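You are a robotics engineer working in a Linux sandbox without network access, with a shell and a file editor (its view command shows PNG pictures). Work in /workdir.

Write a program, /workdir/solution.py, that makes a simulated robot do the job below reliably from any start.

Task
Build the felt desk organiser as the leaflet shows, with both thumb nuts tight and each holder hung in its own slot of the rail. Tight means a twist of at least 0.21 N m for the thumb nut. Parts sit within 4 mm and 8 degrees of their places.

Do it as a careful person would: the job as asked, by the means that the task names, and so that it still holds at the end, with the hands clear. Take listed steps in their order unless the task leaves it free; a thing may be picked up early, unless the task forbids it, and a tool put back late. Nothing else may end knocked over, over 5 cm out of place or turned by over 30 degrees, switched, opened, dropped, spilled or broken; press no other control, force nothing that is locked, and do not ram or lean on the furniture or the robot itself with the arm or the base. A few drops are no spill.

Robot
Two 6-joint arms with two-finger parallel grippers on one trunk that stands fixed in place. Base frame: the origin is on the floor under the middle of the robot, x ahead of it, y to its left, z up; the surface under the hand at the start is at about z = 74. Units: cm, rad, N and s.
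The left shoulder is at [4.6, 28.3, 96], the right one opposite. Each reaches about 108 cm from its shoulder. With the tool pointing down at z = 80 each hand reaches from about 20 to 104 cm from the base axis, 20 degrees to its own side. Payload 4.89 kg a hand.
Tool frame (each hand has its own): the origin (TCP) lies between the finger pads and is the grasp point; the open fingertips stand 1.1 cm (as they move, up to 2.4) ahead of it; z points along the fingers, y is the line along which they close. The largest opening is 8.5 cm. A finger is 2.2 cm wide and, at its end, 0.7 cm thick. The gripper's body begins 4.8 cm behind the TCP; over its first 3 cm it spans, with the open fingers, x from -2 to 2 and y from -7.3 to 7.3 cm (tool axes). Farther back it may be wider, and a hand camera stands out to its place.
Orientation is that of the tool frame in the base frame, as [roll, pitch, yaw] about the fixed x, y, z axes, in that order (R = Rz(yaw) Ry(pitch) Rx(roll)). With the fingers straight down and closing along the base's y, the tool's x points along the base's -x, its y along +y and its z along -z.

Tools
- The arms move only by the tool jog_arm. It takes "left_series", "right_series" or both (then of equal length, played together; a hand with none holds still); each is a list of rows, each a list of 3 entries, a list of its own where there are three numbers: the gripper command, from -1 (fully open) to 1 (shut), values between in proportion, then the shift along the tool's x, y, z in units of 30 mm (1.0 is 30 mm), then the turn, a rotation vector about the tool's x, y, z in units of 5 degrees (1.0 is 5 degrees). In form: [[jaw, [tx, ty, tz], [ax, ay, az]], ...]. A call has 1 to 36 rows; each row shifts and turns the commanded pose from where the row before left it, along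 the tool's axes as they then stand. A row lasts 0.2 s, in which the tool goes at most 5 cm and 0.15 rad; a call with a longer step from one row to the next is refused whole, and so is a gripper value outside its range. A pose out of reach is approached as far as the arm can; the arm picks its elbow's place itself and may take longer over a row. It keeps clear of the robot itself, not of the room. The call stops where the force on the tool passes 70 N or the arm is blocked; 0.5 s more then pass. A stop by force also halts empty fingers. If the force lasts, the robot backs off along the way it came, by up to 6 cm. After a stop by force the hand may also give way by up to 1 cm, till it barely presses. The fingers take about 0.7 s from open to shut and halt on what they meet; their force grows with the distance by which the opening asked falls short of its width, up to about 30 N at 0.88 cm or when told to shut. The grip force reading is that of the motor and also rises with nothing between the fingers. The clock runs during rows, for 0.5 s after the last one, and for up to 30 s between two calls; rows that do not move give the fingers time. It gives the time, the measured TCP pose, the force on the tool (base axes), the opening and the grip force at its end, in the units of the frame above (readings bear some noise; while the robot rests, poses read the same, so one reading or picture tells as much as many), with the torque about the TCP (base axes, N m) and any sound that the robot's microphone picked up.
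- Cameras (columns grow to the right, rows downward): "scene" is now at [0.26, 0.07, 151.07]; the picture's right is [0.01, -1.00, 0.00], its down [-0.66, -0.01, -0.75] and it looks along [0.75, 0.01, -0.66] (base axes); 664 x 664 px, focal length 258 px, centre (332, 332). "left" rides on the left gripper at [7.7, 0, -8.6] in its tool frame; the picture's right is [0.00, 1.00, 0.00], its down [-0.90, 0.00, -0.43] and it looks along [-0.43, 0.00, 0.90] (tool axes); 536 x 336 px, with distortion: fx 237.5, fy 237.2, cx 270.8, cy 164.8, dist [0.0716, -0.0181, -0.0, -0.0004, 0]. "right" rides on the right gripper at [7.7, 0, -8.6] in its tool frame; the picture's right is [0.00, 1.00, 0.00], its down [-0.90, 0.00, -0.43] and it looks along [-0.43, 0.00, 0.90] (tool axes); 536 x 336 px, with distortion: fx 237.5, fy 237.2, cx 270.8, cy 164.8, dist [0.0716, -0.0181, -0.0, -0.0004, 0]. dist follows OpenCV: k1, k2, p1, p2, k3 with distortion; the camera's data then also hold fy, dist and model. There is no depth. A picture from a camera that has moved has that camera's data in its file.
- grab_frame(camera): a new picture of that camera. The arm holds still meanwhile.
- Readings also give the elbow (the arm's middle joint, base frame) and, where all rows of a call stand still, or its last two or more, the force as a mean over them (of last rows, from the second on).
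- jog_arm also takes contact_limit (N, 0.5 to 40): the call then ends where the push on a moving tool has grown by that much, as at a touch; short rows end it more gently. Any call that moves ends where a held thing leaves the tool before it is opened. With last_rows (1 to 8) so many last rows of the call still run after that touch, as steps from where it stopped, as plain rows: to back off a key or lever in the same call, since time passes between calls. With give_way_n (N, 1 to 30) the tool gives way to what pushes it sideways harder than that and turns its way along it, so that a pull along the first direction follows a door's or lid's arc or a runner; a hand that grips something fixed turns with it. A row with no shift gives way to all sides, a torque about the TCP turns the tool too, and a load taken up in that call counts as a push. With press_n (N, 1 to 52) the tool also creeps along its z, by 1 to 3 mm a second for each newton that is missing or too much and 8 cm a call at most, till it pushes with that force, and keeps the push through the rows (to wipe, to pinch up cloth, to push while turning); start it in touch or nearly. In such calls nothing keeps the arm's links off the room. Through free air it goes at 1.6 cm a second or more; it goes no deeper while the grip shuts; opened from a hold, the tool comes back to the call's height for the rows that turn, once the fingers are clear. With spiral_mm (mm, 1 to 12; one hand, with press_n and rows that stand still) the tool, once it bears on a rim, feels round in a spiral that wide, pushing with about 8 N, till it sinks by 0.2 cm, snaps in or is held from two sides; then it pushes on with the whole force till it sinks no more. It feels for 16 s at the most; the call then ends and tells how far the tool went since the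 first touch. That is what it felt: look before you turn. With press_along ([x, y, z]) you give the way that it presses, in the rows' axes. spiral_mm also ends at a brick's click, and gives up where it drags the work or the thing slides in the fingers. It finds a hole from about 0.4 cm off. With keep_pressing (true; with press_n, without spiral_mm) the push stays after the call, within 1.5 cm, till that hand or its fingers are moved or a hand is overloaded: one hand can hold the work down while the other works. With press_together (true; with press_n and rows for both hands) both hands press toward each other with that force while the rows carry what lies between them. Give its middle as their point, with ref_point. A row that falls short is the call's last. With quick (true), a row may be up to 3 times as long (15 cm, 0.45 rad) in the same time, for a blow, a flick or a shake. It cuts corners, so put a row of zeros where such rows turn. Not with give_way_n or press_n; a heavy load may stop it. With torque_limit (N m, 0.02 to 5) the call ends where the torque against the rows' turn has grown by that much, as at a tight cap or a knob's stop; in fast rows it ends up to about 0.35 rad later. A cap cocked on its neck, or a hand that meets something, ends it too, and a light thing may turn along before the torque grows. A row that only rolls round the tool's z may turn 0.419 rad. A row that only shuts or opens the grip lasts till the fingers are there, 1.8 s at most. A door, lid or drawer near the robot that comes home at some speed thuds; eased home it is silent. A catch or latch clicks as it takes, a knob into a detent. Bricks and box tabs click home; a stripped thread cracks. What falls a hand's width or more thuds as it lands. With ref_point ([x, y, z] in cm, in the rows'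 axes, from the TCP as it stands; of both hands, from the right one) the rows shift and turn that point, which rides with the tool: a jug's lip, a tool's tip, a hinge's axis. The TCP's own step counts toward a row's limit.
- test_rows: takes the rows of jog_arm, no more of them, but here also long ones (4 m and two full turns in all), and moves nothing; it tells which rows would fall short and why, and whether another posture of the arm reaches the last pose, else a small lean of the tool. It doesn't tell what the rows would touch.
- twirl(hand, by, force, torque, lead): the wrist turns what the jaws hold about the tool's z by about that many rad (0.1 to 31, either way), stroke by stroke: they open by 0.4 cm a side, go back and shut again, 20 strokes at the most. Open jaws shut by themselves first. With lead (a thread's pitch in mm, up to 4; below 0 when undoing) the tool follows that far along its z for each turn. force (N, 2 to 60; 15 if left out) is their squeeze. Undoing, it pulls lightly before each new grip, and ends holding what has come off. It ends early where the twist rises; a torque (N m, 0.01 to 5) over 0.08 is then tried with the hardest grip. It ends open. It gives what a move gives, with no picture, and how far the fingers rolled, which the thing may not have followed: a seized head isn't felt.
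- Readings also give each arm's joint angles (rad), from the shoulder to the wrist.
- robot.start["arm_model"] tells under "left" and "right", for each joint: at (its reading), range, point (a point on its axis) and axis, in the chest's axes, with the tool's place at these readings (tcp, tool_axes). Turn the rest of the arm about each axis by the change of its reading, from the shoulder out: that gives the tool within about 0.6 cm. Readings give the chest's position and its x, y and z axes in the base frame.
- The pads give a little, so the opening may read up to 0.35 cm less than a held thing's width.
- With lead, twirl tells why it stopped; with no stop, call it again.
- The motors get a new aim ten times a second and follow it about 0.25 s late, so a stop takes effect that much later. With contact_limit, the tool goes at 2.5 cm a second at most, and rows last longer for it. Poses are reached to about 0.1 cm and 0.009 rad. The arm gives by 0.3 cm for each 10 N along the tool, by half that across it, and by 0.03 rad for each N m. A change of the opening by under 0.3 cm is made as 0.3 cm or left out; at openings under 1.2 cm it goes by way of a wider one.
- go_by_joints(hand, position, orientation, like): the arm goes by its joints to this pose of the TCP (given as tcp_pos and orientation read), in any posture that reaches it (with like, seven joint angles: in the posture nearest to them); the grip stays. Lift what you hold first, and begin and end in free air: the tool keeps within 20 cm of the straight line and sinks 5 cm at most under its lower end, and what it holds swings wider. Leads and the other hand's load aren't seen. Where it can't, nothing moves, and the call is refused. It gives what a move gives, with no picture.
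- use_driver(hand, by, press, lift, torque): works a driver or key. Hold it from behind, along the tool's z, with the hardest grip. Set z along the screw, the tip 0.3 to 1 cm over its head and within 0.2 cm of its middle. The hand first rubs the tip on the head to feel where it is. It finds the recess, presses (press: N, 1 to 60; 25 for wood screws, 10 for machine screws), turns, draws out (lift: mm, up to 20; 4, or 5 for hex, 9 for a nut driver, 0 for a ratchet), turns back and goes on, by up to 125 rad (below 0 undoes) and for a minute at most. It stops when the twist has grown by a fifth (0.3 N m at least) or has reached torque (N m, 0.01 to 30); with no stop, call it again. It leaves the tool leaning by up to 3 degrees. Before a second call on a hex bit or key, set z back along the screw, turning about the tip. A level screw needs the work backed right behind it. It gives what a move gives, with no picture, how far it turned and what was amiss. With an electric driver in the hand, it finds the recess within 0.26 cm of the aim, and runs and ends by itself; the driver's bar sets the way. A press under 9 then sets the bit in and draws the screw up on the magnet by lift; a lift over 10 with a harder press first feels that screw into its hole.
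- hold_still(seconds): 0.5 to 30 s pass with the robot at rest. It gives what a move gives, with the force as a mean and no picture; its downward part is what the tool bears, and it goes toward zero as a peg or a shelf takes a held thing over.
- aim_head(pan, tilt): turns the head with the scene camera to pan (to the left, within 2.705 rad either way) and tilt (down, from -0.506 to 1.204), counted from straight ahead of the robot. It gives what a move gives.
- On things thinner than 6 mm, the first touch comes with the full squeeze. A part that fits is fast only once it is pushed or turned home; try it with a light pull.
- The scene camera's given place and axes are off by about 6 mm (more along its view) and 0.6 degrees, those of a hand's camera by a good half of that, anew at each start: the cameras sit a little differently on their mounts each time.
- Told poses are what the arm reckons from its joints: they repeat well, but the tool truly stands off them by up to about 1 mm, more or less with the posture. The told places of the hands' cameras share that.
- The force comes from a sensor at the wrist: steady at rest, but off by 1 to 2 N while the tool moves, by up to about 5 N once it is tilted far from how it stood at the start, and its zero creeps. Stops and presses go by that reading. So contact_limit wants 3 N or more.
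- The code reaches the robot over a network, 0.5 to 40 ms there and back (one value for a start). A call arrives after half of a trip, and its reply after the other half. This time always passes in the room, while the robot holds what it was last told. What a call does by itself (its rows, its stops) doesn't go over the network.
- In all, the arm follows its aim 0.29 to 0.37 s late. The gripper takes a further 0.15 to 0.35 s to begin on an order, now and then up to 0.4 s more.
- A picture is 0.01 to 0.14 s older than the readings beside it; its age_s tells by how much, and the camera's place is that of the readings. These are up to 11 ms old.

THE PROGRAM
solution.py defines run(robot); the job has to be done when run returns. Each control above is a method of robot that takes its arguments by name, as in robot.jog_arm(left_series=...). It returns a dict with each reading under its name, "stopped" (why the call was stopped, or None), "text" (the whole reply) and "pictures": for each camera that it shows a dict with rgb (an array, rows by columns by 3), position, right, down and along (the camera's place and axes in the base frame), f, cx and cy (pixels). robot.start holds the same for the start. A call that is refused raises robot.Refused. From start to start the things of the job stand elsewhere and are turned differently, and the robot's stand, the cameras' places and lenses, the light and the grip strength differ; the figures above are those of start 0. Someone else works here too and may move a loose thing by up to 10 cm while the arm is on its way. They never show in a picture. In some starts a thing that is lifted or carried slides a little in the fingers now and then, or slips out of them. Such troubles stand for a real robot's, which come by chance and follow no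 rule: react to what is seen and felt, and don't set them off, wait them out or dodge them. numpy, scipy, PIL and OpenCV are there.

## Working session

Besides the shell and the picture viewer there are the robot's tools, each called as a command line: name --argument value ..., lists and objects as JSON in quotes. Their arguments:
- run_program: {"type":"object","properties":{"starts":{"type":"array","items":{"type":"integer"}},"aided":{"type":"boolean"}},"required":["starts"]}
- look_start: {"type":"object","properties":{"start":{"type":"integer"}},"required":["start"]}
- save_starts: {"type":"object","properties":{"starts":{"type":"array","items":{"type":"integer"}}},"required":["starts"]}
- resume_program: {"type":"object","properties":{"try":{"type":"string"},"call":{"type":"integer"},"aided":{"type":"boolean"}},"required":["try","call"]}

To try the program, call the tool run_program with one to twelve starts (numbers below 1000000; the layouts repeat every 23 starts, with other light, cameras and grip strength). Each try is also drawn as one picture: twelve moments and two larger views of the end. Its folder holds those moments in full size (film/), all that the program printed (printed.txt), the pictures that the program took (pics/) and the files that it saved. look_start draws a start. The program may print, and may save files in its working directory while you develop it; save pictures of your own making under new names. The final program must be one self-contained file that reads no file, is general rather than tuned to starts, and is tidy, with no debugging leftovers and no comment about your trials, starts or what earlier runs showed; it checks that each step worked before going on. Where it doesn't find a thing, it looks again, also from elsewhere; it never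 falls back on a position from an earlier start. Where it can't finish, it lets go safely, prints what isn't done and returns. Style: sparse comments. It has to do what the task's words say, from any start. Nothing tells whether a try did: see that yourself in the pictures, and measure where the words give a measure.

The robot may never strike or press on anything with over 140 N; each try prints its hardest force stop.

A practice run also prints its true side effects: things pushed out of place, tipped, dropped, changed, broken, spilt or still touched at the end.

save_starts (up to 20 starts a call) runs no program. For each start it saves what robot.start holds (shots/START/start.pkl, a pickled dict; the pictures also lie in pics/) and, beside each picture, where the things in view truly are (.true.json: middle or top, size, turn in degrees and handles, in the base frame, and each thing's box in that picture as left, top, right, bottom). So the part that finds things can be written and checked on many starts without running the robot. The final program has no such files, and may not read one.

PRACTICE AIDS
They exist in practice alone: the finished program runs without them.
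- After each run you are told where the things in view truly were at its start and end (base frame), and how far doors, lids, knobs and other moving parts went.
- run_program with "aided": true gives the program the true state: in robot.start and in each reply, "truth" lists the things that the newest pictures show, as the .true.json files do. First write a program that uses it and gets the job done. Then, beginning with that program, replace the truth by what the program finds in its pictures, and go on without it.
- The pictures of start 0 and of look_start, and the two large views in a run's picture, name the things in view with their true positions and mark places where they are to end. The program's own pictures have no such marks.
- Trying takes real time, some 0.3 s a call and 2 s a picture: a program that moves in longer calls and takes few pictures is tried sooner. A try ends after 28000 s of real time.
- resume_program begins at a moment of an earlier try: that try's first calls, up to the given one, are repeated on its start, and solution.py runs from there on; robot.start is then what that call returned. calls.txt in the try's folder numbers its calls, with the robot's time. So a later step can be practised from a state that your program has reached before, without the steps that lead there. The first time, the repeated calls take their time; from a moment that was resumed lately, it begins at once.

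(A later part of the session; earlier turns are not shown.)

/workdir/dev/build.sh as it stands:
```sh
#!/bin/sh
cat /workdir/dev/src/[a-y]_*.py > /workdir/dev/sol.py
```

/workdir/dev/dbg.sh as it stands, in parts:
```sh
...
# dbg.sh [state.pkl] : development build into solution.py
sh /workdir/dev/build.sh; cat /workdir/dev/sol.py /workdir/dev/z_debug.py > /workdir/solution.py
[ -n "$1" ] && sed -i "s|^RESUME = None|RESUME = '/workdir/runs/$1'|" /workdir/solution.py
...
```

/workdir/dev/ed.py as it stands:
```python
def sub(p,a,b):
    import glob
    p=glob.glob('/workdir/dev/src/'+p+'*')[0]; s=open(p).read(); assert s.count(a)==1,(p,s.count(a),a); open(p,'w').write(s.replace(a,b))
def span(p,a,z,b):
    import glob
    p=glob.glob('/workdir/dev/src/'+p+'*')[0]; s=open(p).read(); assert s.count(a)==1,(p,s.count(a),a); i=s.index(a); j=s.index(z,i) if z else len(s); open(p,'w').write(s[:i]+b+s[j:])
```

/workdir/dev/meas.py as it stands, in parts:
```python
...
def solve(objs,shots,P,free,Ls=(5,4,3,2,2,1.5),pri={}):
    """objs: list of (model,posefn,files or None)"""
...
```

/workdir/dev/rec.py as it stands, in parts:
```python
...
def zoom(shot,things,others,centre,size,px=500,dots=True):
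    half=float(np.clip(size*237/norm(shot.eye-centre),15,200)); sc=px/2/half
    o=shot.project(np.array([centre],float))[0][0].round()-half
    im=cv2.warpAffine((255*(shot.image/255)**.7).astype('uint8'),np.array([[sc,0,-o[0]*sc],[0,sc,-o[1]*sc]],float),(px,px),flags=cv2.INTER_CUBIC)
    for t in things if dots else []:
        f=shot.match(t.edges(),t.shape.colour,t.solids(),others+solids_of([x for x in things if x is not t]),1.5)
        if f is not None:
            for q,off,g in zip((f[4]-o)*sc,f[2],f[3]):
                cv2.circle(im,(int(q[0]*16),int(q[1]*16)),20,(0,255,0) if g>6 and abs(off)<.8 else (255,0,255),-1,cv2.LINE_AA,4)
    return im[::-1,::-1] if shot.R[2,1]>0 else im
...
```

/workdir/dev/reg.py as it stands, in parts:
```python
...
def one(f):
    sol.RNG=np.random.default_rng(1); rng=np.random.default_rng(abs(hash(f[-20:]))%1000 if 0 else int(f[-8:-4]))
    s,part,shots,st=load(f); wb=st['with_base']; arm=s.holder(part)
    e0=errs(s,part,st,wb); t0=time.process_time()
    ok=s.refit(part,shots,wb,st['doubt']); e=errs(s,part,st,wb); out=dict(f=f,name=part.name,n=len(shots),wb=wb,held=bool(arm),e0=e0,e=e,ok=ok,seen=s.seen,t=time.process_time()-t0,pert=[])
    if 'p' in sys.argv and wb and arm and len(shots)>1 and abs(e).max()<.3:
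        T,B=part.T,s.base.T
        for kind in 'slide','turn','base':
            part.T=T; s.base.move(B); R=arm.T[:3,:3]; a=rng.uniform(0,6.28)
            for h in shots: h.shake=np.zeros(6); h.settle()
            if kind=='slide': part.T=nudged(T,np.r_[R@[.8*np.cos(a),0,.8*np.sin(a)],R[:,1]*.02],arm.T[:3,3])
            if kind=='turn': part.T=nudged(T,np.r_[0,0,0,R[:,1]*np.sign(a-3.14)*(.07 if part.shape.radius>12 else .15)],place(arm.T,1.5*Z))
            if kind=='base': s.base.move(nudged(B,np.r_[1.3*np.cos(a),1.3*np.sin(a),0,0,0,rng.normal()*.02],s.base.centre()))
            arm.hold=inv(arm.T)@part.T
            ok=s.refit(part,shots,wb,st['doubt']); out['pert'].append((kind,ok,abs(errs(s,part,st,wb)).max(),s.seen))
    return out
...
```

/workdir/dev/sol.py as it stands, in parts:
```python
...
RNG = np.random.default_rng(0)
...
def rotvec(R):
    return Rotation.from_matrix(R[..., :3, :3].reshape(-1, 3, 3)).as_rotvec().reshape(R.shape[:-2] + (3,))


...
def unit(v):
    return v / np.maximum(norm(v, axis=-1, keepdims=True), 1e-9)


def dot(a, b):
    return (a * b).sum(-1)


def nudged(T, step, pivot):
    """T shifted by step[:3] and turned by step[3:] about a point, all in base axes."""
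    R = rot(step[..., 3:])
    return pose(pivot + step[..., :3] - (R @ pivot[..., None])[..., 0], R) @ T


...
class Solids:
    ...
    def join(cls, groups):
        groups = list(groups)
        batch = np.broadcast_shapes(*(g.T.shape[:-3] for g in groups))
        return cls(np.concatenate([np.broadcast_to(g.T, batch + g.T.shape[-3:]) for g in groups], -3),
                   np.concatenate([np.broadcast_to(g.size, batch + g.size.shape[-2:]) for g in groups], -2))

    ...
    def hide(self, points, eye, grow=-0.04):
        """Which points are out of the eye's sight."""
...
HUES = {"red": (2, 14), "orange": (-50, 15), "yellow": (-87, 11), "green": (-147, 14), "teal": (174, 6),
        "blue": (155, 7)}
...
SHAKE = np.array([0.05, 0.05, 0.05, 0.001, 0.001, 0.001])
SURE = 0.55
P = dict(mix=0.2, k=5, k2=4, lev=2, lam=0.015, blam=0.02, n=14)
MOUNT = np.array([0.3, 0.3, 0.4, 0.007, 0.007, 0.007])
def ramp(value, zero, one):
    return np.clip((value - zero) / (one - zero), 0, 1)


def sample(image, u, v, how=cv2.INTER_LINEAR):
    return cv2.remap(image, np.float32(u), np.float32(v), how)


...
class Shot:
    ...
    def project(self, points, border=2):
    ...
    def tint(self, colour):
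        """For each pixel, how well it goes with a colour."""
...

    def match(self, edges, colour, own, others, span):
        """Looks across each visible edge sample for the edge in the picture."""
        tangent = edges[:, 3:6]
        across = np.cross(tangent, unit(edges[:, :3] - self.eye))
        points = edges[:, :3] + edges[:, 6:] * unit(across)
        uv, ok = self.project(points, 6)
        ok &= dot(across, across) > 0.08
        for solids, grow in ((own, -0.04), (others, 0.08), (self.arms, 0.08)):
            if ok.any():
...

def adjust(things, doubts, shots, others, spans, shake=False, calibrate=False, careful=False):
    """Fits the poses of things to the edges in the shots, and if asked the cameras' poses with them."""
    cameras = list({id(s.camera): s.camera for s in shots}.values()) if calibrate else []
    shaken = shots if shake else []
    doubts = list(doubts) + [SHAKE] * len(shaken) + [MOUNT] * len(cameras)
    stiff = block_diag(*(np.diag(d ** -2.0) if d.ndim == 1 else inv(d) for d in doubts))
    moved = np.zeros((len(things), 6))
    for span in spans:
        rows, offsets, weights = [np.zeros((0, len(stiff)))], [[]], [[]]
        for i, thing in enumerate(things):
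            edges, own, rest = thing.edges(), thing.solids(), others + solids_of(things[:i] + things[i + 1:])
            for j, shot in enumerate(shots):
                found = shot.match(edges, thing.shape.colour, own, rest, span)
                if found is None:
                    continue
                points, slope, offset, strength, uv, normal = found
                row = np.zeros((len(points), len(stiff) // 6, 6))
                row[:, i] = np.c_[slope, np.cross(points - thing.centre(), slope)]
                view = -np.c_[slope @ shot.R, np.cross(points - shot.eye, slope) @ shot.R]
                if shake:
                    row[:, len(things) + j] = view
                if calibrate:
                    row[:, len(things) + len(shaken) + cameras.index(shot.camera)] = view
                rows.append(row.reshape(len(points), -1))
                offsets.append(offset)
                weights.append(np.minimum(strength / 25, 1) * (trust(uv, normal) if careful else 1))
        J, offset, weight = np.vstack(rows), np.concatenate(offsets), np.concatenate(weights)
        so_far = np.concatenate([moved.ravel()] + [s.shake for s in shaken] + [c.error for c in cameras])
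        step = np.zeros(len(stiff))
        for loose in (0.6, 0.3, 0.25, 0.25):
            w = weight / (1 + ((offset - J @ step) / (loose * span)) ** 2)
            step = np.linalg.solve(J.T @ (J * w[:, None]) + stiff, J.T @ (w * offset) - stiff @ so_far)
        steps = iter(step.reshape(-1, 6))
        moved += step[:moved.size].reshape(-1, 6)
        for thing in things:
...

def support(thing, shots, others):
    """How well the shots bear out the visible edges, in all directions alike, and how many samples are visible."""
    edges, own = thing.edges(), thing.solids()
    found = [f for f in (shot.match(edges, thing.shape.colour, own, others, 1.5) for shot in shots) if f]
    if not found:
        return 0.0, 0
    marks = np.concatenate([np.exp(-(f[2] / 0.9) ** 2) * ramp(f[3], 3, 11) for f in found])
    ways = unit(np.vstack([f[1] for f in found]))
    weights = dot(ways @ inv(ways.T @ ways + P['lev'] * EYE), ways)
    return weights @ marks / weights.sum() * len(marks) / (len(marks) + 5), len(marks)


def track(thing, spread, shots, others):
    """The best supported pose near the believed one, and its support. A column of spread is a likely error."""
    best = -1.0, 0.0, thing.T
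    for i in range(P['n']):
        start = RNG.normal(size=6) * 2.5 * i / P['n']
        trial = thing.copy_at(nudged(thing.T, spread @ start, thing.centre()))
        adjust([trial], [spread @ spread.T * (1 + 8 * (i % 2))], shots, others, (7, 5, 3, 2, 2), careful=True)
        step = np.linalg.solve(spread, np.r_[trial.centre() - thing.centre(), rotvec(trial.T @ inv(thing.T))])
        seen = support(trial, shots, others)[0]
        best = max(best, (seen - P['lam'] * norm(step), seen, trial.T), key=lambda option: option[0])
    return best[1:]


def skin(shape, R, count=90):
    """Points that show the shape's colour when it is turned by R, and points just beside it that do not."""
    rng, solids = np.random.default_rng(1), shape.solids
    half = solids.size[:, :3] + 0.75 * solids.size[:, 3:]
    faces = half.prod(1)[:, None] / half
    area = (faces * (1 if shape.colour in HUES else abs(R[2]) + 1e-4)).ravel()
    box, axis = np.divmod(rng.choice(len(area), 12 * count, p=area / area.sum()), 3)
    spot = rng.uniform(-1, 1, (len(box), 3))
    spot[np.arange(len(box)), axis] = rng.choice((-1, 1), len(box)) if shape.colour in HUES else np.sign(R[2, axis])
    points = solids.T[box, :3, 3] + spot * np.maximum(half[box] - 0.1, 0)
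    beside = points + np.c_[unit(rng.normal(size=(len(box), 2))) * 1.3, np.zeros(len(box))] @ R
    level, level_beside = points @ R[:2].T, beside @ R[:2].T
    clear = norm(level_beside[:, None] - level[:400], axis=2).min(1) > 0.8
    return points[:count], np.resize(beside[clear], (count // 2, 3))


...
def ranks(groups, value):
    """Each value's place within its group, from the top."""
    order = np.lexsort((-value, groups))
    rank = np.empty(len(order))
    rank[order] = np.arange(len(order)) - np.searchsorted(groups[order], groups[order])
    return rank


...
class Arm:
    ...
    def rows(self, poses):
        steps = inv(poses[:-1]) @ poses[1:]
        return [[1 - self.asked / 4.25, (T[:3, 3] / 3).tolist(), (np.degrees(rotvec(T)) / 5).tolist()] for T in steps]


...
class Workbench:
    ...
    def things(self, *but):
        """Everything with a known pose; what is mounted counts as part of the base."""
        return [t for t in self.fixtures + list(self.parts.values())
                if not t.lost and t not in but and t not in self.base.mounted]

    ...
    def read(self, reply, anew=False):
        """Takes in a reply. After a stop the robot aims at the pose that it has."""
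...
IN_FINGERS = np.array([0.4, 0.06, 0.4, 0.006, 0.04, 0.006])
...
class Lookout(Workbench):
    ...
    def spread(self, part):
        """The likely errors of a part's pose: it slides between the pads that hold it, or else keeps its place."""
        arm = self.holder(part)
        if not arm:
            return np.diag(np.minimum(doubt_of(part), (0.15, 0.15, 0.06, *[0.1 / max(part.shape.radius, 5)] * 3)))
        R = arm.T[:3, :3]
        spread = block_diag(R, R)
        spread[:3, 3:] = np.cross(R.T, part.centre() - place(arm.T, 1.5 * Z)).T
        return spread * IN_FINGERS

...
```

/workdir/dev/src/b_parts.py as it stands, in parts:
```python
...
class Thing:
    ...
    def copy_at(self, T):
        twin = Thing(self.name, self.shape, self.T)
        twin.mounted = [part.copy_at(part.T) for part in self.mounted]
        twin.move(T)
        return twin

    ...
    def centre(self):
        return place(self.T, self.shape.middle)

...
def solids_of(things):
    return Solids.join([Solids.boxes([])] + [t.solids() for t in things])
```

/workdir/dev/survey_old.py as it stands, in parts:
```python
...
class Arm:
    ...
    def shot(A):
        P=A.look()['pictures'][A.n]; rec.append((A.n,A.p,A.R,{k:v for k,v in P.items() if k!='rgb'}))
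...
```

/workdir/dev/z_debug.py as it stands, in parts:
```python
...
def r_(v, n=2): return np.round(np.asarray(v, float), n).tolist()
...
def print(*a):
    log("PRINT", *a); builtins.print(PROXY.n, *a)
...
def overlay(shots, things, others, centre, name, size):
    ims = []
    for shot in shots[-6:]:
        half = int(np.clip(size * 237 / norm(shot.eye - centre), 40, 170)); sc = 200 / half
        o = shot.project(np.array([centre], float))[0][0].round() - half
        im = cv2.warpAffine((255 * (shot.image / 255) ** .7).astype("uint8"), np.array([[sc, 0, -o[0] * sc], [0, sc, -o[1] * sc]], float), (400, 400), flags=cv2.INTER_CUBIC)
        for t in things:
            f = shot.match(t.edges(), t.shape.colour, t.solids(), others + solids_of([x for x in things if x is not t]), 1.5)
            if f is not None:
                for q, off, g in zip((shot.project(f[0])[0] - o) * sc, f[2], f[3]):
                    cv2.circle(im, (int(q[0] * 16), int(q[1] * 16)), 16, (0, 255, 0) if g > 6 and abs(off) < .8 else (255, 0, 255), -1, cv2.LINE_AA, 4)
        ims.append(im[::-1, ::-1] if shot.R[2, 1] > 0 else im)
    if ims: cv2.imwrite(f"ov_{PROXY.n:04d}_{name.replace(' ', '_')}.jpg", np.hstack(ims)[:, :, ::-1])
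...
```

```bash
cd /workdir/dev; export OMP_NUM_THREADS=1 OPENBLAS_NUM_THREADS=1; python - <<'E'
from ed import *
span('c_','    def match(self','def adjust(','''
class Sighting:
    """A thing's edge samples that a shot can see, and the picture's edges within a span of pixels across each."""

    def __init__(self, shot, edges, colour, own, others, span):
        tangent = edges[:, 3:6]
        across = np.cross(tangent, unit(edges[:, :3] - shot.eye))
        points = edges[:, :3] + edges[:, 6:] * unit(across)
        uv, ok = shot.project(points, 6)
        ok &= dot(across, across) > 0.08
        for solids, grow in ((own, -0.04), (others, 0.08), (shot.arms, 0.08)):
            if ok.any():
                ok[ok] = ~solids.hide(points[ok], shot.eye, grow)
        self.shot, self.points, self.uv = shot, points[ok], uv[ok]
        if len(self.points) >= 4:
            slope = (shot.project(self.points[:, None] + 0.01 * EYE)[0] - self.uv[:, None]) / 0.01
            self.along = unit((tangent[ok][:, None] @ slope)[:, 0])
            self.normal = self.along[:, ::-1] * (-1, 1)
            self.slope = (slope @ self.normal[..., None])[..., 0]
            self.scan(colour, span)

    def scan(self, colour, span):
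        steps = np.arange(-span - 1, span + 1.01, 0.5)
        at = self.uv[:, None] + steps[:, None] * self.normal[:, None]
        profile = sum(sample(self.shot.image, *(at + k * self.along[:, None]).transpose(2, 0, 1), cv2.INTER_CUBIC)
                      for k in (-1.4, 0, 1.4)) / 3
        change = profile[:, 2:] - profile[:, :-2]
        change = np.sqrt(dot(change, change) * 100 / (profile[:, 1:-1].mean(2).clip(0) + 15))
        a, b, c, steps = change[:, :-2], change[:, 1:-1], change[:, 2:], steps[2:-2]
        power = b
        if colour in HUES:
            sides = (at[:, 2:-2] + k * self.normal[:, None] for k in (-2, 2))
            near, far = (sample(self.shot.tint(colour), *side.transpose(2, 0, 1)) for side in sides)
            power = b * (0.2 + 0.6 * np.maximum(near, far) + 1.2 * abs(near - far))
        self.peaks = np.where((b >= a) & (b > c) & (power > 4), power, 0)
        best = np.arange(len(b)), (np.sqrt(self.peaks) * np.exp(-0.5 * (steps / (0.6 * span)) ** 2)).argmax(1)
        self.strength = self.peaks[best]
        shift = 0.25 * (a - c)[best] / np.minimum((a - 2 * b + c)[best], -1e-6)
        self.offset = np.where(self.strength > 0, steps[best[1]] + shift, 0)

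    def marks(self):
        return np.exp(-(self.offset / 0.9) ** 2) * ramp(self.strength, 3, 11)

    def trust(self):
        """Weights for the samples: errors along one edge go together, and edges side by side get mixed up."""
        across, along = (abs(self.uv @ way.T - dot(self.uv, way)).T for way in (self.normal, self.along))
        parallel = abs(self.normal @ self.normal.T) > 0.98
        mixed = parallel & (along < 6) & (across > 0.35) & (across < 2.6)
        fellows = (parallel & (across < 0.35 + 0.01 * along)).sum(1)
        return np.where(mixed.any(1), P['mix'], 1.0) * P['k'] / (fellows + P['k2'])

    def motion(self, pivot):
        """How many pixels each sample goes across its edge for a shift, and for a turn about a pivot."""
        return np.c_[self.slope, np.cross(self.points - pivot, self.slope)]


def sightings(thing, shots, others, span):
    edges, own = thing.edges(), thing.solids()
    found = (Sighting(shot, edges, thing.shape.colour, own, others, span) for shot in shots)
    return [sighting for sighting in found if len(sighting.points) >= 4]


''')
span('c_','            edges, own, rest = thing.edges()','        J, offset, weight','''            for seen in sightings(thing, shots, others + solids_of(things[:i] + things[i + 1:]), span):
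                row = np.zeros((len(seen.points), len(stiff) // 6, 6))
                row[:, i] = seen.motion(thing.centre())
                view = -seen.motion(seen.shot.eye) @ block_diag(seen.shot.R, seen.shot.R)
                if shake:
                    row[:, len(things) + shots.index(seen.shot)] = view
                if calibrate:
                    row[:, len(things) + len(shaken) + cameras.index(seen.shot.camera)] = view
                rows.append(row.reshape(len(row), -1))
                offsets.append(seen.offset)
                weights.append(np.minimum(seen.strength / 25, 1) * (seen.trust() * P['w'] if careful else 1))
''')
span('c_','def support(thing','def skin(','''def support(thing, shots, others):
    """The share of the visible edge samples that the shots bear out, and how many are visible."""
    marks = np.concatenate([[]] + [seen.marks() for seen in sightings(thing, shots, others, 1.5)])
    return marks.sum() / (len(marks) + 5), len(marks)


def evidence(thing, shots, others):
    """How much the shots speak for a pose, edge by edge, and the share of its edges that they bear out."""
    found = [(seen.marks(), seen.trust()) for seen in sightings(thing, shots, others, 1.5)]
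    marks, weights = np.hstack([np.zeros((2, 0))] + found)
    return weights @ (marks - P['m0']), weights @ marks / (weights.sum() + 2)


def surprise(steps):
    return P['lam'] * np.log1p(dot(steps, steps) * P['s0'])


def candidates(thing, spread, shots, others, count=4, span=36):
    """Steps from the believed pose, in units of the spread, that lay many samples on edges."""
    found = sightings(thing, shots, others, span)
    if not found:
        return []
    J = np.vstack([seen.motion(thing.centre()) for seen in found]) @ spread
    weights = np.concatenate([seen.trust() for seen in found])
    marks = np.float32(ramp(np.vstack([seen.peaks for seen in found]), 3, 11))
    steps = RNG.standard_t(3, (2000, 6)) * (RNG.random((2000, 6)) < 0.6) * 1.5
    for blur, size in ((5, 0.6), (3.5, 0.4), (2.5, 0.2), (1.6, 0.1), (1.3, 0)):
        spreadout = np.minimum(cv2.GaussianBlur(marks, (31, 1), blur) * 2.5 * blur, 1)
        spreadout -= 0.5 * cv2.blur(spreadout, (41, 1))
        index = np.clip(2 * (steps @ J.T + span) + 0.5, 0, 4 * span).astype(int)
        value = spreadout[np.arange(len(J)), index] @ weights - surprise(steps)
        steps = steps[np.argsort(0.6 * ranks(steps.round() @ 9.0 ** np.arange(6), value) - value)[:100]]
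        if size:
            kicks = RNG.standard_t(3, (900, 6)) * (RNG.random((900, 6)) < 0.4) * size
            steps = np.vstack([steps, np.tile(steps, (9, 1)) + kicks])
    chosen = []
    for step in steps:
        if all(abs(J @ (step - other)).max() > 3 for other in chosen):
            chosen.append(step)
    return chosen[:count]


def track(thing, spread, shots, others):
    """The likeliest pose near the believed one, and its support. A column of spread is a likely error."""
    options = []
    for start in [np.zeros(6)] + candidates(thing, spread, shots, others):
        trial = thing.copy_at(nudged(thing.T, spread @ start, thing.centre()))
        spans = (3, 2, 2) if start.any() else (5, 3, 2, 2)
        adjust([trial], [spread @ spread.T * P['loose']], shots, others, spans, careful=True)
        step = np.linalg.solve(spread, np.r_[trial.centre() - thing.centre(), rotvec(trial.T @ inv(thing.T))])
        weight, share = evidence(trial, shots, others)
        options.append((weight - surprise(step), share, trial.T))
    return max(options, key=lambda option: option[0])[1:]


''')
sub('c_','P = dict(mix=0.2, k=5, k2=4, lev=2, lam=0.015, blam=0.02, n=14)','P = dict(mix=0.3, k=5, k2=4, w=1, m0=0.3, lam=2, s0=1, loose=1)')
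import re
for f in 'z_debug.py','rec.py':
    s=open(f).read()
    s=s.replace("f = shot.match(t.edges(), t.shape.colour, t.solids(), others + solids_of([x for x in things if x is not t]), 1.5)\n            if f is not None:","for f in sightings(t, [shot], others + solids_of([x for x in things if x is not t]), 1.5):")
    s=s.replace("zip((shot.project(f[0])[0] - o) * sc, f[2], f[3])","zip((f.uv - o) * sc, f.offset, f.strength)")
    s=s.replace("f=shot.match(t.edges(),t.shape.colour,t.solids(),others+solids_of([x for x in things if x is not t]),1.5)\n        if f is not None:","for f in sightings(t,[shot],others+solids_of([x for x in things if x is not t]),1.5):")
    s=s.replace("zip((f[4]-o)*sc,f[2],f[3])","zip((f.uv-o)*sc,f.offset,f.strength)")
    s='\n'.join(l for l in s.split('\n') if 'extra' not in l or 'with_base' in l or 'refit {' in l)
    open(f,'w').write(s)
E
sh build.sh;  time python reg.py '015*/refit_*' p
```

```text
015/1/0089 base         n2   0.61    e0 -0.06  0.37  0.05 -0.10  0.00 | -0.03 -0.26  0.06 -0.08  0.00
015/4/0053 clip dish    n1 H 0.52    e0  0.01 -0.02  0.06  0.00  0.00 | -0.06 -0.12  0.37  0.09  0.00
015/4/0068 marker pocke n1 H 0.59    e0  0.04  0.04 -0.04 -0.09  0.00 |  0.10 -0.17  0.28  0.01  0.00
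015/4/0146 second post  n3BH 0.72    e0  0.05  0.03  0.07  0.02  0.09 |  0.16  0.01  0.09  0.02  0.19 turn:0.5
015/4/0177 wide panel   n2BH 0.39    e0  0.09 -0.25  0.14  0.03  0.16 | -0.05 -0.25 -0.00  0.29  0.14 slide:0.5 turn:2.3
015/4/0184 wide panel   n2B  0.74    e0 -0.10 -0.08 -0.27  0.08  0.13 | -0.13 -0.06 -0.29  0.00  0.07
015/4/0237 rail         n2B  0.74    e0  0.01 -0.04 -0.29  0.05  0.08 |  0.01 -0.25  0.07  0.09  0.09
015/4/0269 narrow panel n1   0.57    e0 -0.28 -0.19 -0.24  0.10  0.00 | -0.28 -0.05 -0.23  0.10  0.00
015/4/0272 narrow panel n1   0.61    e0 -0.28 -0.03 -0.22  0.10  0.00 | -0.29 -0.05 -0.23  0.09  0.00
015/4/0277 narrow panel n1B  0.71    e0 -0.21 -0.02 -0.29  0.06  0.09 | -0.24  0.06 -0.27  0.10  0.06
015/4/0297 top bar      n2BH 0.69    e0  0.01 -0.07  0.04 -0.10  0.07 | -0.07 -0.08  0.14  0.07  0.08 slide:0.4 turn:0.6
015/4/0401 cable hook   n3BH 0.59    e0  0.04  0.07 -0.02  0.02  0.08 | -0.00  0.01  0.07  0.01  0.12 slide:0.5
015/4/0413 cable hook   n2BH 0.62    e0 -0.01  0.04  0.07 -0.16  0.11 | -0.01  0.01  0.14 -0.05  0.11 turn:0.5
015/4/0496 cable hook   n3BH 0.58    e0 -0.06  0.06  0.10 -0.15  0.10 | -0.04 -0.05  0.22 -0.14  0.11 slide:0.6
015/5/0131 wide panel   n1   0.54    e0  0.03  0.07 -0.80  0.00  0.00 |  0.04  0.06 -0.80  0.00  0.00
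015/5/0134 wide panel   n1   0.55    e0  0.03  0.05 -0.80  0.00  0.00 |  0.03  0.06 -0.80  0.00  0.00
015/5/0149 wide panel   n3BH 0.45    e0 -0.09 -0.03  0.04 -0.19  0.08 | -0.19 -0.02 -0.07  0.43  0.08
015/5/0154 wide panel   n2BH 0.52    e0 -0.03  0.15 -0.02 -0.01  0.09 | -0.21  0.15  0.07 -0.03  0.08 slide:0.6
015/5/0161 wide panel   n2B  0.74    e0 -0.28  0.12  0.05  0.03  0.08 | -0.27  0.06 -0.12  0.02  0.11
015/5/0165 rail         n1   0.48    e0 -0.02  0.02 -0.39  0.00  0.00 | -0.08  0.07 -0.37  0.00  0.00
015/5/0168 rail         n1   0.53    e0  0.04  0.07 -0.37  0.00  0.00 | -0.08  0.08 -0.39  0.00  0.00
015/5/0189 rail         n3BH 0.55    e0  1.35  0.10 -0.38 -0.55  0.17 |  2.38  0.07 -0.07  0.17  0.01
015/5/0195 rail         n3BH 0.45    e0  1.42  0.59 -0.22 -0.71  1.64 |  2.35  0.07  0.07  0.39  0.05
015/5/0201 rail         n3BH 0.50    e0  0.60  0.09 -0.02 -0.23  2.00 |  2.37  0.07 -0.11  0.02  0.03
015/5/0210 rail         n3BH 0.51    e0 -0.34  0.12 -0.32 -0.86  2.10 |  1.46  0.08 -0.01  0.16  0.02
015/5/0216 rail         n3BH 0.53    e0  0.21  0.07 -0.28 -0.19  2.05 |  2.35  0.11 -0.21  0.24  0.02
015/5/0223 rail         n2BH 0.56    e0  0.13  0.10 -0.30 -0.82  2.08 |  0.20  0.17 -0.23 -0.01  2.07
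015/5/0230 rail         n3BH 0.51    e0  0.14  0.07 -0.37 -0.19  2.10 |  1.38  0.04 -0.17 -0.20  0.02
015/5/0235 rail         n2BH 0.55    e0  0.10  0.08 -0.33  0.00  2.12 |  0.25  0.10 -0.19  0.04  2.09
015/5/0245 narrow panel n1   0.59    e0  0.03 -0.05 -0.80  0.00  0.00 |  0.04 -0.01 -0.80  0.00  0.00
015/5/0248 narrow panel n1   0.63    e0  0.04 -0.01 -0.80  0.00  0.00 |  0.04  0.03 -0.80  0.00  0.00
015/5/0263 narrow panel n2BH 0.24 NO e0 -1.82  0.02 -0.09 -5.75  2.08 | -1.81 -0.03 -0.09 -5.75  2.08
015/5/0269 narrow panel n2B  0.29 NO e0 -3.12  5.27 15.42  4.38  2.08 | -3.12  5.26 15.42  4.43  0.07
base,held (0, 0) 58 rms  0.08  0.07  0.12  0.03  0.00 mean -0.01  0.00 -0.02 -0.00  0.00 big 6
base,held (1, 1) 51 rms  0.13  0.09  0.10  0.11  0.11 mean  0.02  0.01  0.02  0.01  0.09 big 9
base,held (1, 0) 14 rms  0.11  0.08  0.14  0.07  0.11 mean -0.04  0.00 -0.05  0.04  0.09 big 0
base,held (0, 1) 8 rms  0.06  0.09  0.19  0.06  0.00 mean  0.01  0.01  0.14  0.01  0.00 big 1
slide 42 right 37 refused 0 wrong 5
turn 42 right 38 refused 0 wrong 4
base 42 right 42 refused 0 wrong 0
cpu 0.12
real	0m25.371s
user	0m48.554s
sys	0m0.734s
```

```bash
cd /workdir/dev; export OMP_NUM_THREADS=1 OPENBLAS_NUM_THREADS=1; mkdir -p /workdir/runs/015_start5/old; for n in 0189 0195 0201 0210 0216 0223 0230 0235 0241 0257 0263 0269; do mv /workdir/runs/015_start5/refit_$n.pkl /workdir/runs/015_start5/old/; done
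for a in "w=1" "w=0.3" "w=0.3 s0=6" "w=0.3 s0=6 lam=3" "w=0.1 s0=6" "w=0.3 s0=6 mix=0.1" "w=0.3 s0=6 mix=0.7" "w=0.3 s0=6 k=10 k2=12" "w=0.3 s0=6 m0=0.15"; do echo "== $a"; python reg.py '015*/refit_*' p q $a | sed 's/base,held//' | awk '/rms/{print} /right/{printf "%s; ", $0} /cpu/{print ""}'; done
```

```text
== w=1
 (0, 0) 58 rms  0.08  0.07  0.12  0.03  0.00 mean -0.01  0.00 -0.02 -0.00  0.00 big 6
 (1, 1) 42 rms  0.08  0.09  0.09  0.10  0.10 mean -0.02 -0.00  0.05 -0.01  0.08 big 1
 (1, 0) 13 rms  0.12  0.08  0.14  0.07  0.11 mean -0.05 -0.00 -0.04  0.04  0.10 big 0
 (0, 1) 8 rms  0.06  0.09  0.19  0.06  0.00 mean  0.01  0.01  0.14  0.01  0.00 big 1
slide 41 right 36 refused 0 wrong 5; turn 41 right 37 refused 0 wrong 4; base 41 right 41 refused 0 wrong 0; 
== w=0.3
 (0, 0) 58 rms  0.08  0.07  0.11  0.03  0.00 mean -0.00 -0.00 -0.02 -0.00  0.00 big 6
 (1, 1) 42 rms  0.09  0.09  0.09  0.10  0.10 mean -0.01  0.00  0.04 -0.01  0.09 big 2
 (1, 0) 13 rms  0.12  0.04  0.14  0.05  0.11 mean -0.05  0.00 -0.04  0.03  0.10 big 0
 (0, 1) 8 rms  0.05  0.09  0.15  0.05  0.00 mean  0.01  0.03  0.12 -0.00  0.00 big 0
slide 40 right 39 refused 0 wrong 1; turn 40 right 40 refused 0 wrong 0; base 40 right 40 refused 0 wrong 0; 
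== w=0.3 s0=6
 (0, 0) 58 rms  0.07  0.08  0.11  0.03  0.00 mean -0.00 -0.00 -0.02 -0.00  0.00 big 6
 (1, 1) 41 rms  0.08  0.09  0.09  0.10  0.10 mean -0.02 -0.00  0.04 -0.01  0.09 big 2
 (1, 0) 13 rms  0.12  0.05  0.14  0.05  0.11 mean -0.05  0.00 -0.04  0.04  0.10 big 0
 (0, 1) 8 rms  0.03  0.08  0.12  0.06  0.00 mean  0.01  0.06  0.07 -0.01  0.00 big 0
slide 39 right 35 refused 0 wrong 4; turn 39 right 33 refused 0 wrong 6; base 39 right 39 refused 0 wrong 0; 
== w=0.3 s0=6 lam=3
 (0, 0) 58 rms  0.07  0.07  0.11  0.03  0.00 mean -0.00 -0.00 -0.02 -0.01  0.00 big 6
 (1, 1) 41 rms  0.09  0.09  0.09  0.10  0.10 mean -0.01 -0.00  0.05 -0.04  0.09 big 2
 (1, 0) 13 rms  0.12  0.05  0.14  0.05  0.11 mean -0.05  0.00 -0.04  0.04  0.10 big 0
 (0, 1) 8 rms  0.03  0.08  0.10  0.06  0.00 mean  0.00  0.06  0.07 -0.02  0.00 big 0
slide 39 right 32 refused 2 wrong 5; turn 39 right 29 refused 0 wrong 10; base 39 right 39 refused 0 wrong 0; 
== w=0.1 s0=6
 (0, 0) 58 rms  0.07  0.08  0.11  0.03  0.00 mean -0.00 -0.01 -0.02 -0.00  0.00 big 6
 (1, 1) 41 rms  0.07  0.09  0.09  0.08  0.10 mean -0.01 -0.00  0.04 -0.03  0.09 big 0
 (1, 0) 13 rms  0.12  0.05  0.14  0.04  0.11 mean -0.05  0.00 -0.03  0.03  0.10 big 0
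 (0, 1) 8 rms  0.03  0.08  0.11  0.07  0.00 mean  0.00  0.06  0.06 -0.02  0.00 big 0
slide 41 right 38 refused 0 wrong 3; turn 41 right 33 refused 0 wrong 8; base 41 right 41 refused 0 wrong 0; 
== w=0.3 s0=6 mix=0.1
 (0, 0) 58 rms  0.07  0.08  0.11  0.03  0.00 mean -0.00 -0.00 -0.02 -0.00  0.00 big 7
 (1, 1) 41 rms  0.08  0.09  0.09  0.11  0.10 mean -0.02 -0.01  0.05 -0.01  0.09 big 2
 (1, 0) 13 rms  0.12  0.04  0.14  0.05  0.12 mean -0.05 -0.01 -0.04  0.04  0.10 big 0
 (0, 1) 8 rms  0.03  0.07  0.10  0.06  0.00 mean  0.00  0.06  0.07 -0.01  0.00 big 0
slide 39 right 37 refused 0 wrong 2; turn 39 right 29 refused 0 wrong 10; base 39 right 38 refused 0 wrong 1; 
== w=0.3 s0=6 mix=0.7
 (0, 0) 58 rms  0.07  0.08  0.11  0.03  0.00 mean -0.00 -0.00 -0.02 -0.00  0.00 big 6
 (1, 1) 41 rms  0.08  0.09  0.10  0.10  0.10 mean -0.01 -0.00  0.05 -0.02  0.09 big 1
 (1, 0) 13 rms  0.12  0.05  0.14  0.05  0.11 mean -0.04  0.00 -0.04  0.04  0.10 big 0
 (0, 1) 8 rms  0.03  0.08  0.11  0.06  0.00 mean  0.01  0.05  0.07 -0.01  0.00 big 0
slide 40 right 39 refused 0 wrong 1; turn 40 right 38 refused 0 wrong 2; base 40 right 40 refused 0 wrong 0; 
== w=0.3 s0=6 k=10 k2=12
 (0, 0) 58 rms  0.07  0.08  0.11  0.03  0.00 mean -0.00 -0.00 -0.03 -0.00  0.00 big 7
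 (1, 1) 42 rms  0.08  0.09  0.10  0.09  0.10 mean -0.02 -0.01  0.04 -0.02  0.09 big 0
 (1, 0) 13 rms  0.12  0.05  0.14  0.06  0.11 mean -0.04  0.01 -0.05  0.04  0.10 big 0
 (0, 1) 8 rms  0.03  0.07  0.12  0.06  0.00 mean  0.00  0.06  0.07 -0.01  0.00 big 0
slide 42 right 40 refused 0 wrong 2; turn 42 right 39 refused 0 wrong 3; base 42 right 42 refused 0 wrong 0; 
== w=0.3 s0=6 m0=0.15
 (0, 0) 58 rms  0.07  0.08  0.11  0.03  0.00 mean -0.00 -0.00 -0.02 -0.00  0.00 big 6
 (1, 1) 41 rms  0.08  0.09  0.09  0.10  0.10 mean -0.02 -0.00  0.04 -0.01  0.09 big 2
 (1, 0) 13 rms  0.12  0.05  0.14  0.05  0.11 mean -0.04  0.00 -0.04  0.04  0.10 big 0
 (0, 1) 8 rms  0.03  0.08  0.12  0.06  0.00 mean  0.01  0.06  0.07 -0.01  0.00 big 0
slide 39 right 36 refused 0 wrong 3; turn 39 right 35 refused 0 wrong 4; base 39 right 39 refused 0 wrong 0; 
```

```bash
cd /workdir/dev; export OMP_NUM_THREADS=1 OPENBLAS_NUM_THREADS=1; python - <<'E'
from ed import *
sub('c_','P = dict(mix=0.3, k=5, k2=4, w=1, m0=0.3, lam=2, s0=1, loose=1)','P = dict(mix=0.5, k=8, k2=9, w=0.25, m0=0.3, lam=2, s0=2, loose=1, sh=1, sr=1, y=1)')
sub('c_','[SHAKE] * len(shaken)',"[SHAKE * np.repeat([P['sh'], P['sr']], 3)] * len(shaken)")
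sub('e_','return spread * IN_FINGERS',"return spread * IN_FINGERS * (1, P['y'], 1, P['y'], 1, P['y'])")
E
sh build.sh; cat >> reg.py <<'E'
    if 'by' in sys.argv:
        for n in sorted({r['name'].replace('first ','').replace('second ','') for r in rs}):
            E=np.array([r['e'] for r in rs if r['wb'] and r['held'] and r['ok'] and r['name'].endswith(n)]).reshape(-1,5).clip(-.3,.3)
            if len(E): print(f'  {n:14s}',len(E),'mean',F(np.nanmean(E,0)),'sd',F(np.nanstd(E,0)))
E
for a in "sh=1 by" "sh=3" "sh=3 sr=4 by" "sh=3 sr=4 y=2"  "sh=3 sr=4 w=1" "sh=3 sr=4 y=.5"; do echo "== $a"; python reg.py '015*/refit_*' q $a | sed 's/base,held//' | grep -v "(0, \|cpu"; done
```

```text
== sh=1 by
 (1, 1) 42 rms  0.08  0.09  0.10  0.08  0.10 mean -0.02 -0.01  0.03 -0.02  0.09 big 0
 (1, 0) 13 rms  0.12  0.05  0.14  0.05  0.11 mean -0.04  0.01 -0.04  0.04  0.10 big 0
  cable hook     9 mean -0.01  0.05  0.15 -0.10  0.13 sd  0.04  0.05  0.04  0.05  0.01
  narrow panel   2 mean -0.02  0.13  0.05  0.02  0.10 sd  0.01  0.03  0.02  0.08  0.04
  nut            2 mean  0.04  0.05  0.01  0.00  0.05 sd  0.04  0.01  0.07  0.00  0.03
  post           14 mean -0.05 -0.06  0.01 -0.01  0.07 sd  0.08  0.07  0.07  0.04  0.06
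  rail           8 mean  0.03 -0.00 -0.01  0.01  0.08 sd  0.05  0.07  0.05  0.08  0.02
  top bar        2 mean -0.03 -0.03  0.04 -0.10  0.10 sd  0.04  0.04  0.01  0.02  0.02
  wide panel     5 mean -0.05 -0.04 -0.02  0.02  0.11 sd  0.15  0.14  0.14  0.04  0.04
== sh=3
 (1, 1) 42 rms  0.08  0.09  0.11  0.08  0.10 mean -0.02 -0.01  0.04 -0.03  0.09 big 0
 (1, 0) 13 rms  0.12  0.05  0.14  0.05  0.11 mean -0.04  0.01 -0.04  0.04  0.10 big 0
== sh=3 sr=4 by
 (1, 1) 42 rms  0.08  0.09  0.11  0.08  0.10 mean -0.02 -0.01  0.05 -0.02  0.08 big 0
 (1, 0) 13 rms  0.12  0.05  0.14  0.05  0.11 mean -0.04  0.01 -0.04  0.04  0.10 big 0
  cable hook     9 mean -0.02  0.04  0.15 -0.10  0.11 sd  0.04  0.05  0.04  0.05  0.01
  narrow panel   2 mean -0.02  0.14  0.05  0.02  0.10 sd  0.01  0.03  0.02  0.09  0.04
  nut            2 mean  0.06  0.04 -0.01  0.00  0.07 sd  0.06  0.00  0.06  0.00  0.03
  post           14 mean -0.05 -0.06  0.04 -0.01  0.06 sd  0.07  0.06  0.08  0.04  0.06
  rail           8 mean  0.02 -0.00  0.00  0.01  0.08 sd  0.05  0.07  0.07  0.08  0.02
  top bar        2 mean -0.02 -0.03  0.06 -0.10  0.09 sd  0.03  0.04  0.01  0.04  0.01
  wide panel     5 mean -0.05 -0.04 -0.03  0.02  0.11 sd  0.14  0.13  0.14  0.03  0.04
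== sh=3 sr=4 y=2
 (1, 1) 42 rms  0.08  0.09  0.10  0.07  0.10 mean -0.02 -0.00  0.06 -0.02  0.09 big 0
 (1, 0) 13 rms  0.12  0.05  0.14  0.05  0.11 mean -0.04  0.01 -0.04  0.04  0.10 big 0
== sh=3 sr=4 w=1
 (1, 1) 42 rms  0.08  0.09  0.12  0.09  0.10 mean -0.02 -0.01  0.05 -0.02  0.09 big 0
 (1, 0) 13 rms  0.12  0.04  0.14  0.07  0.11 mean -0.05  0.01 -0.04  0.04  0.10 big 0
== sh=3 sr=4 y=.5
 (1, 1) 42 rms  0.08  0.09  0.10  0.09  0.10 mean -0.02 -0.00  0.05 -0.02  0.08 big 1
 (1, 0) 13 rms  0.12  0.05  0.14  0.05  0.11 mean -0.04  0.01 -0.04  0.04  0.10 big 0
```

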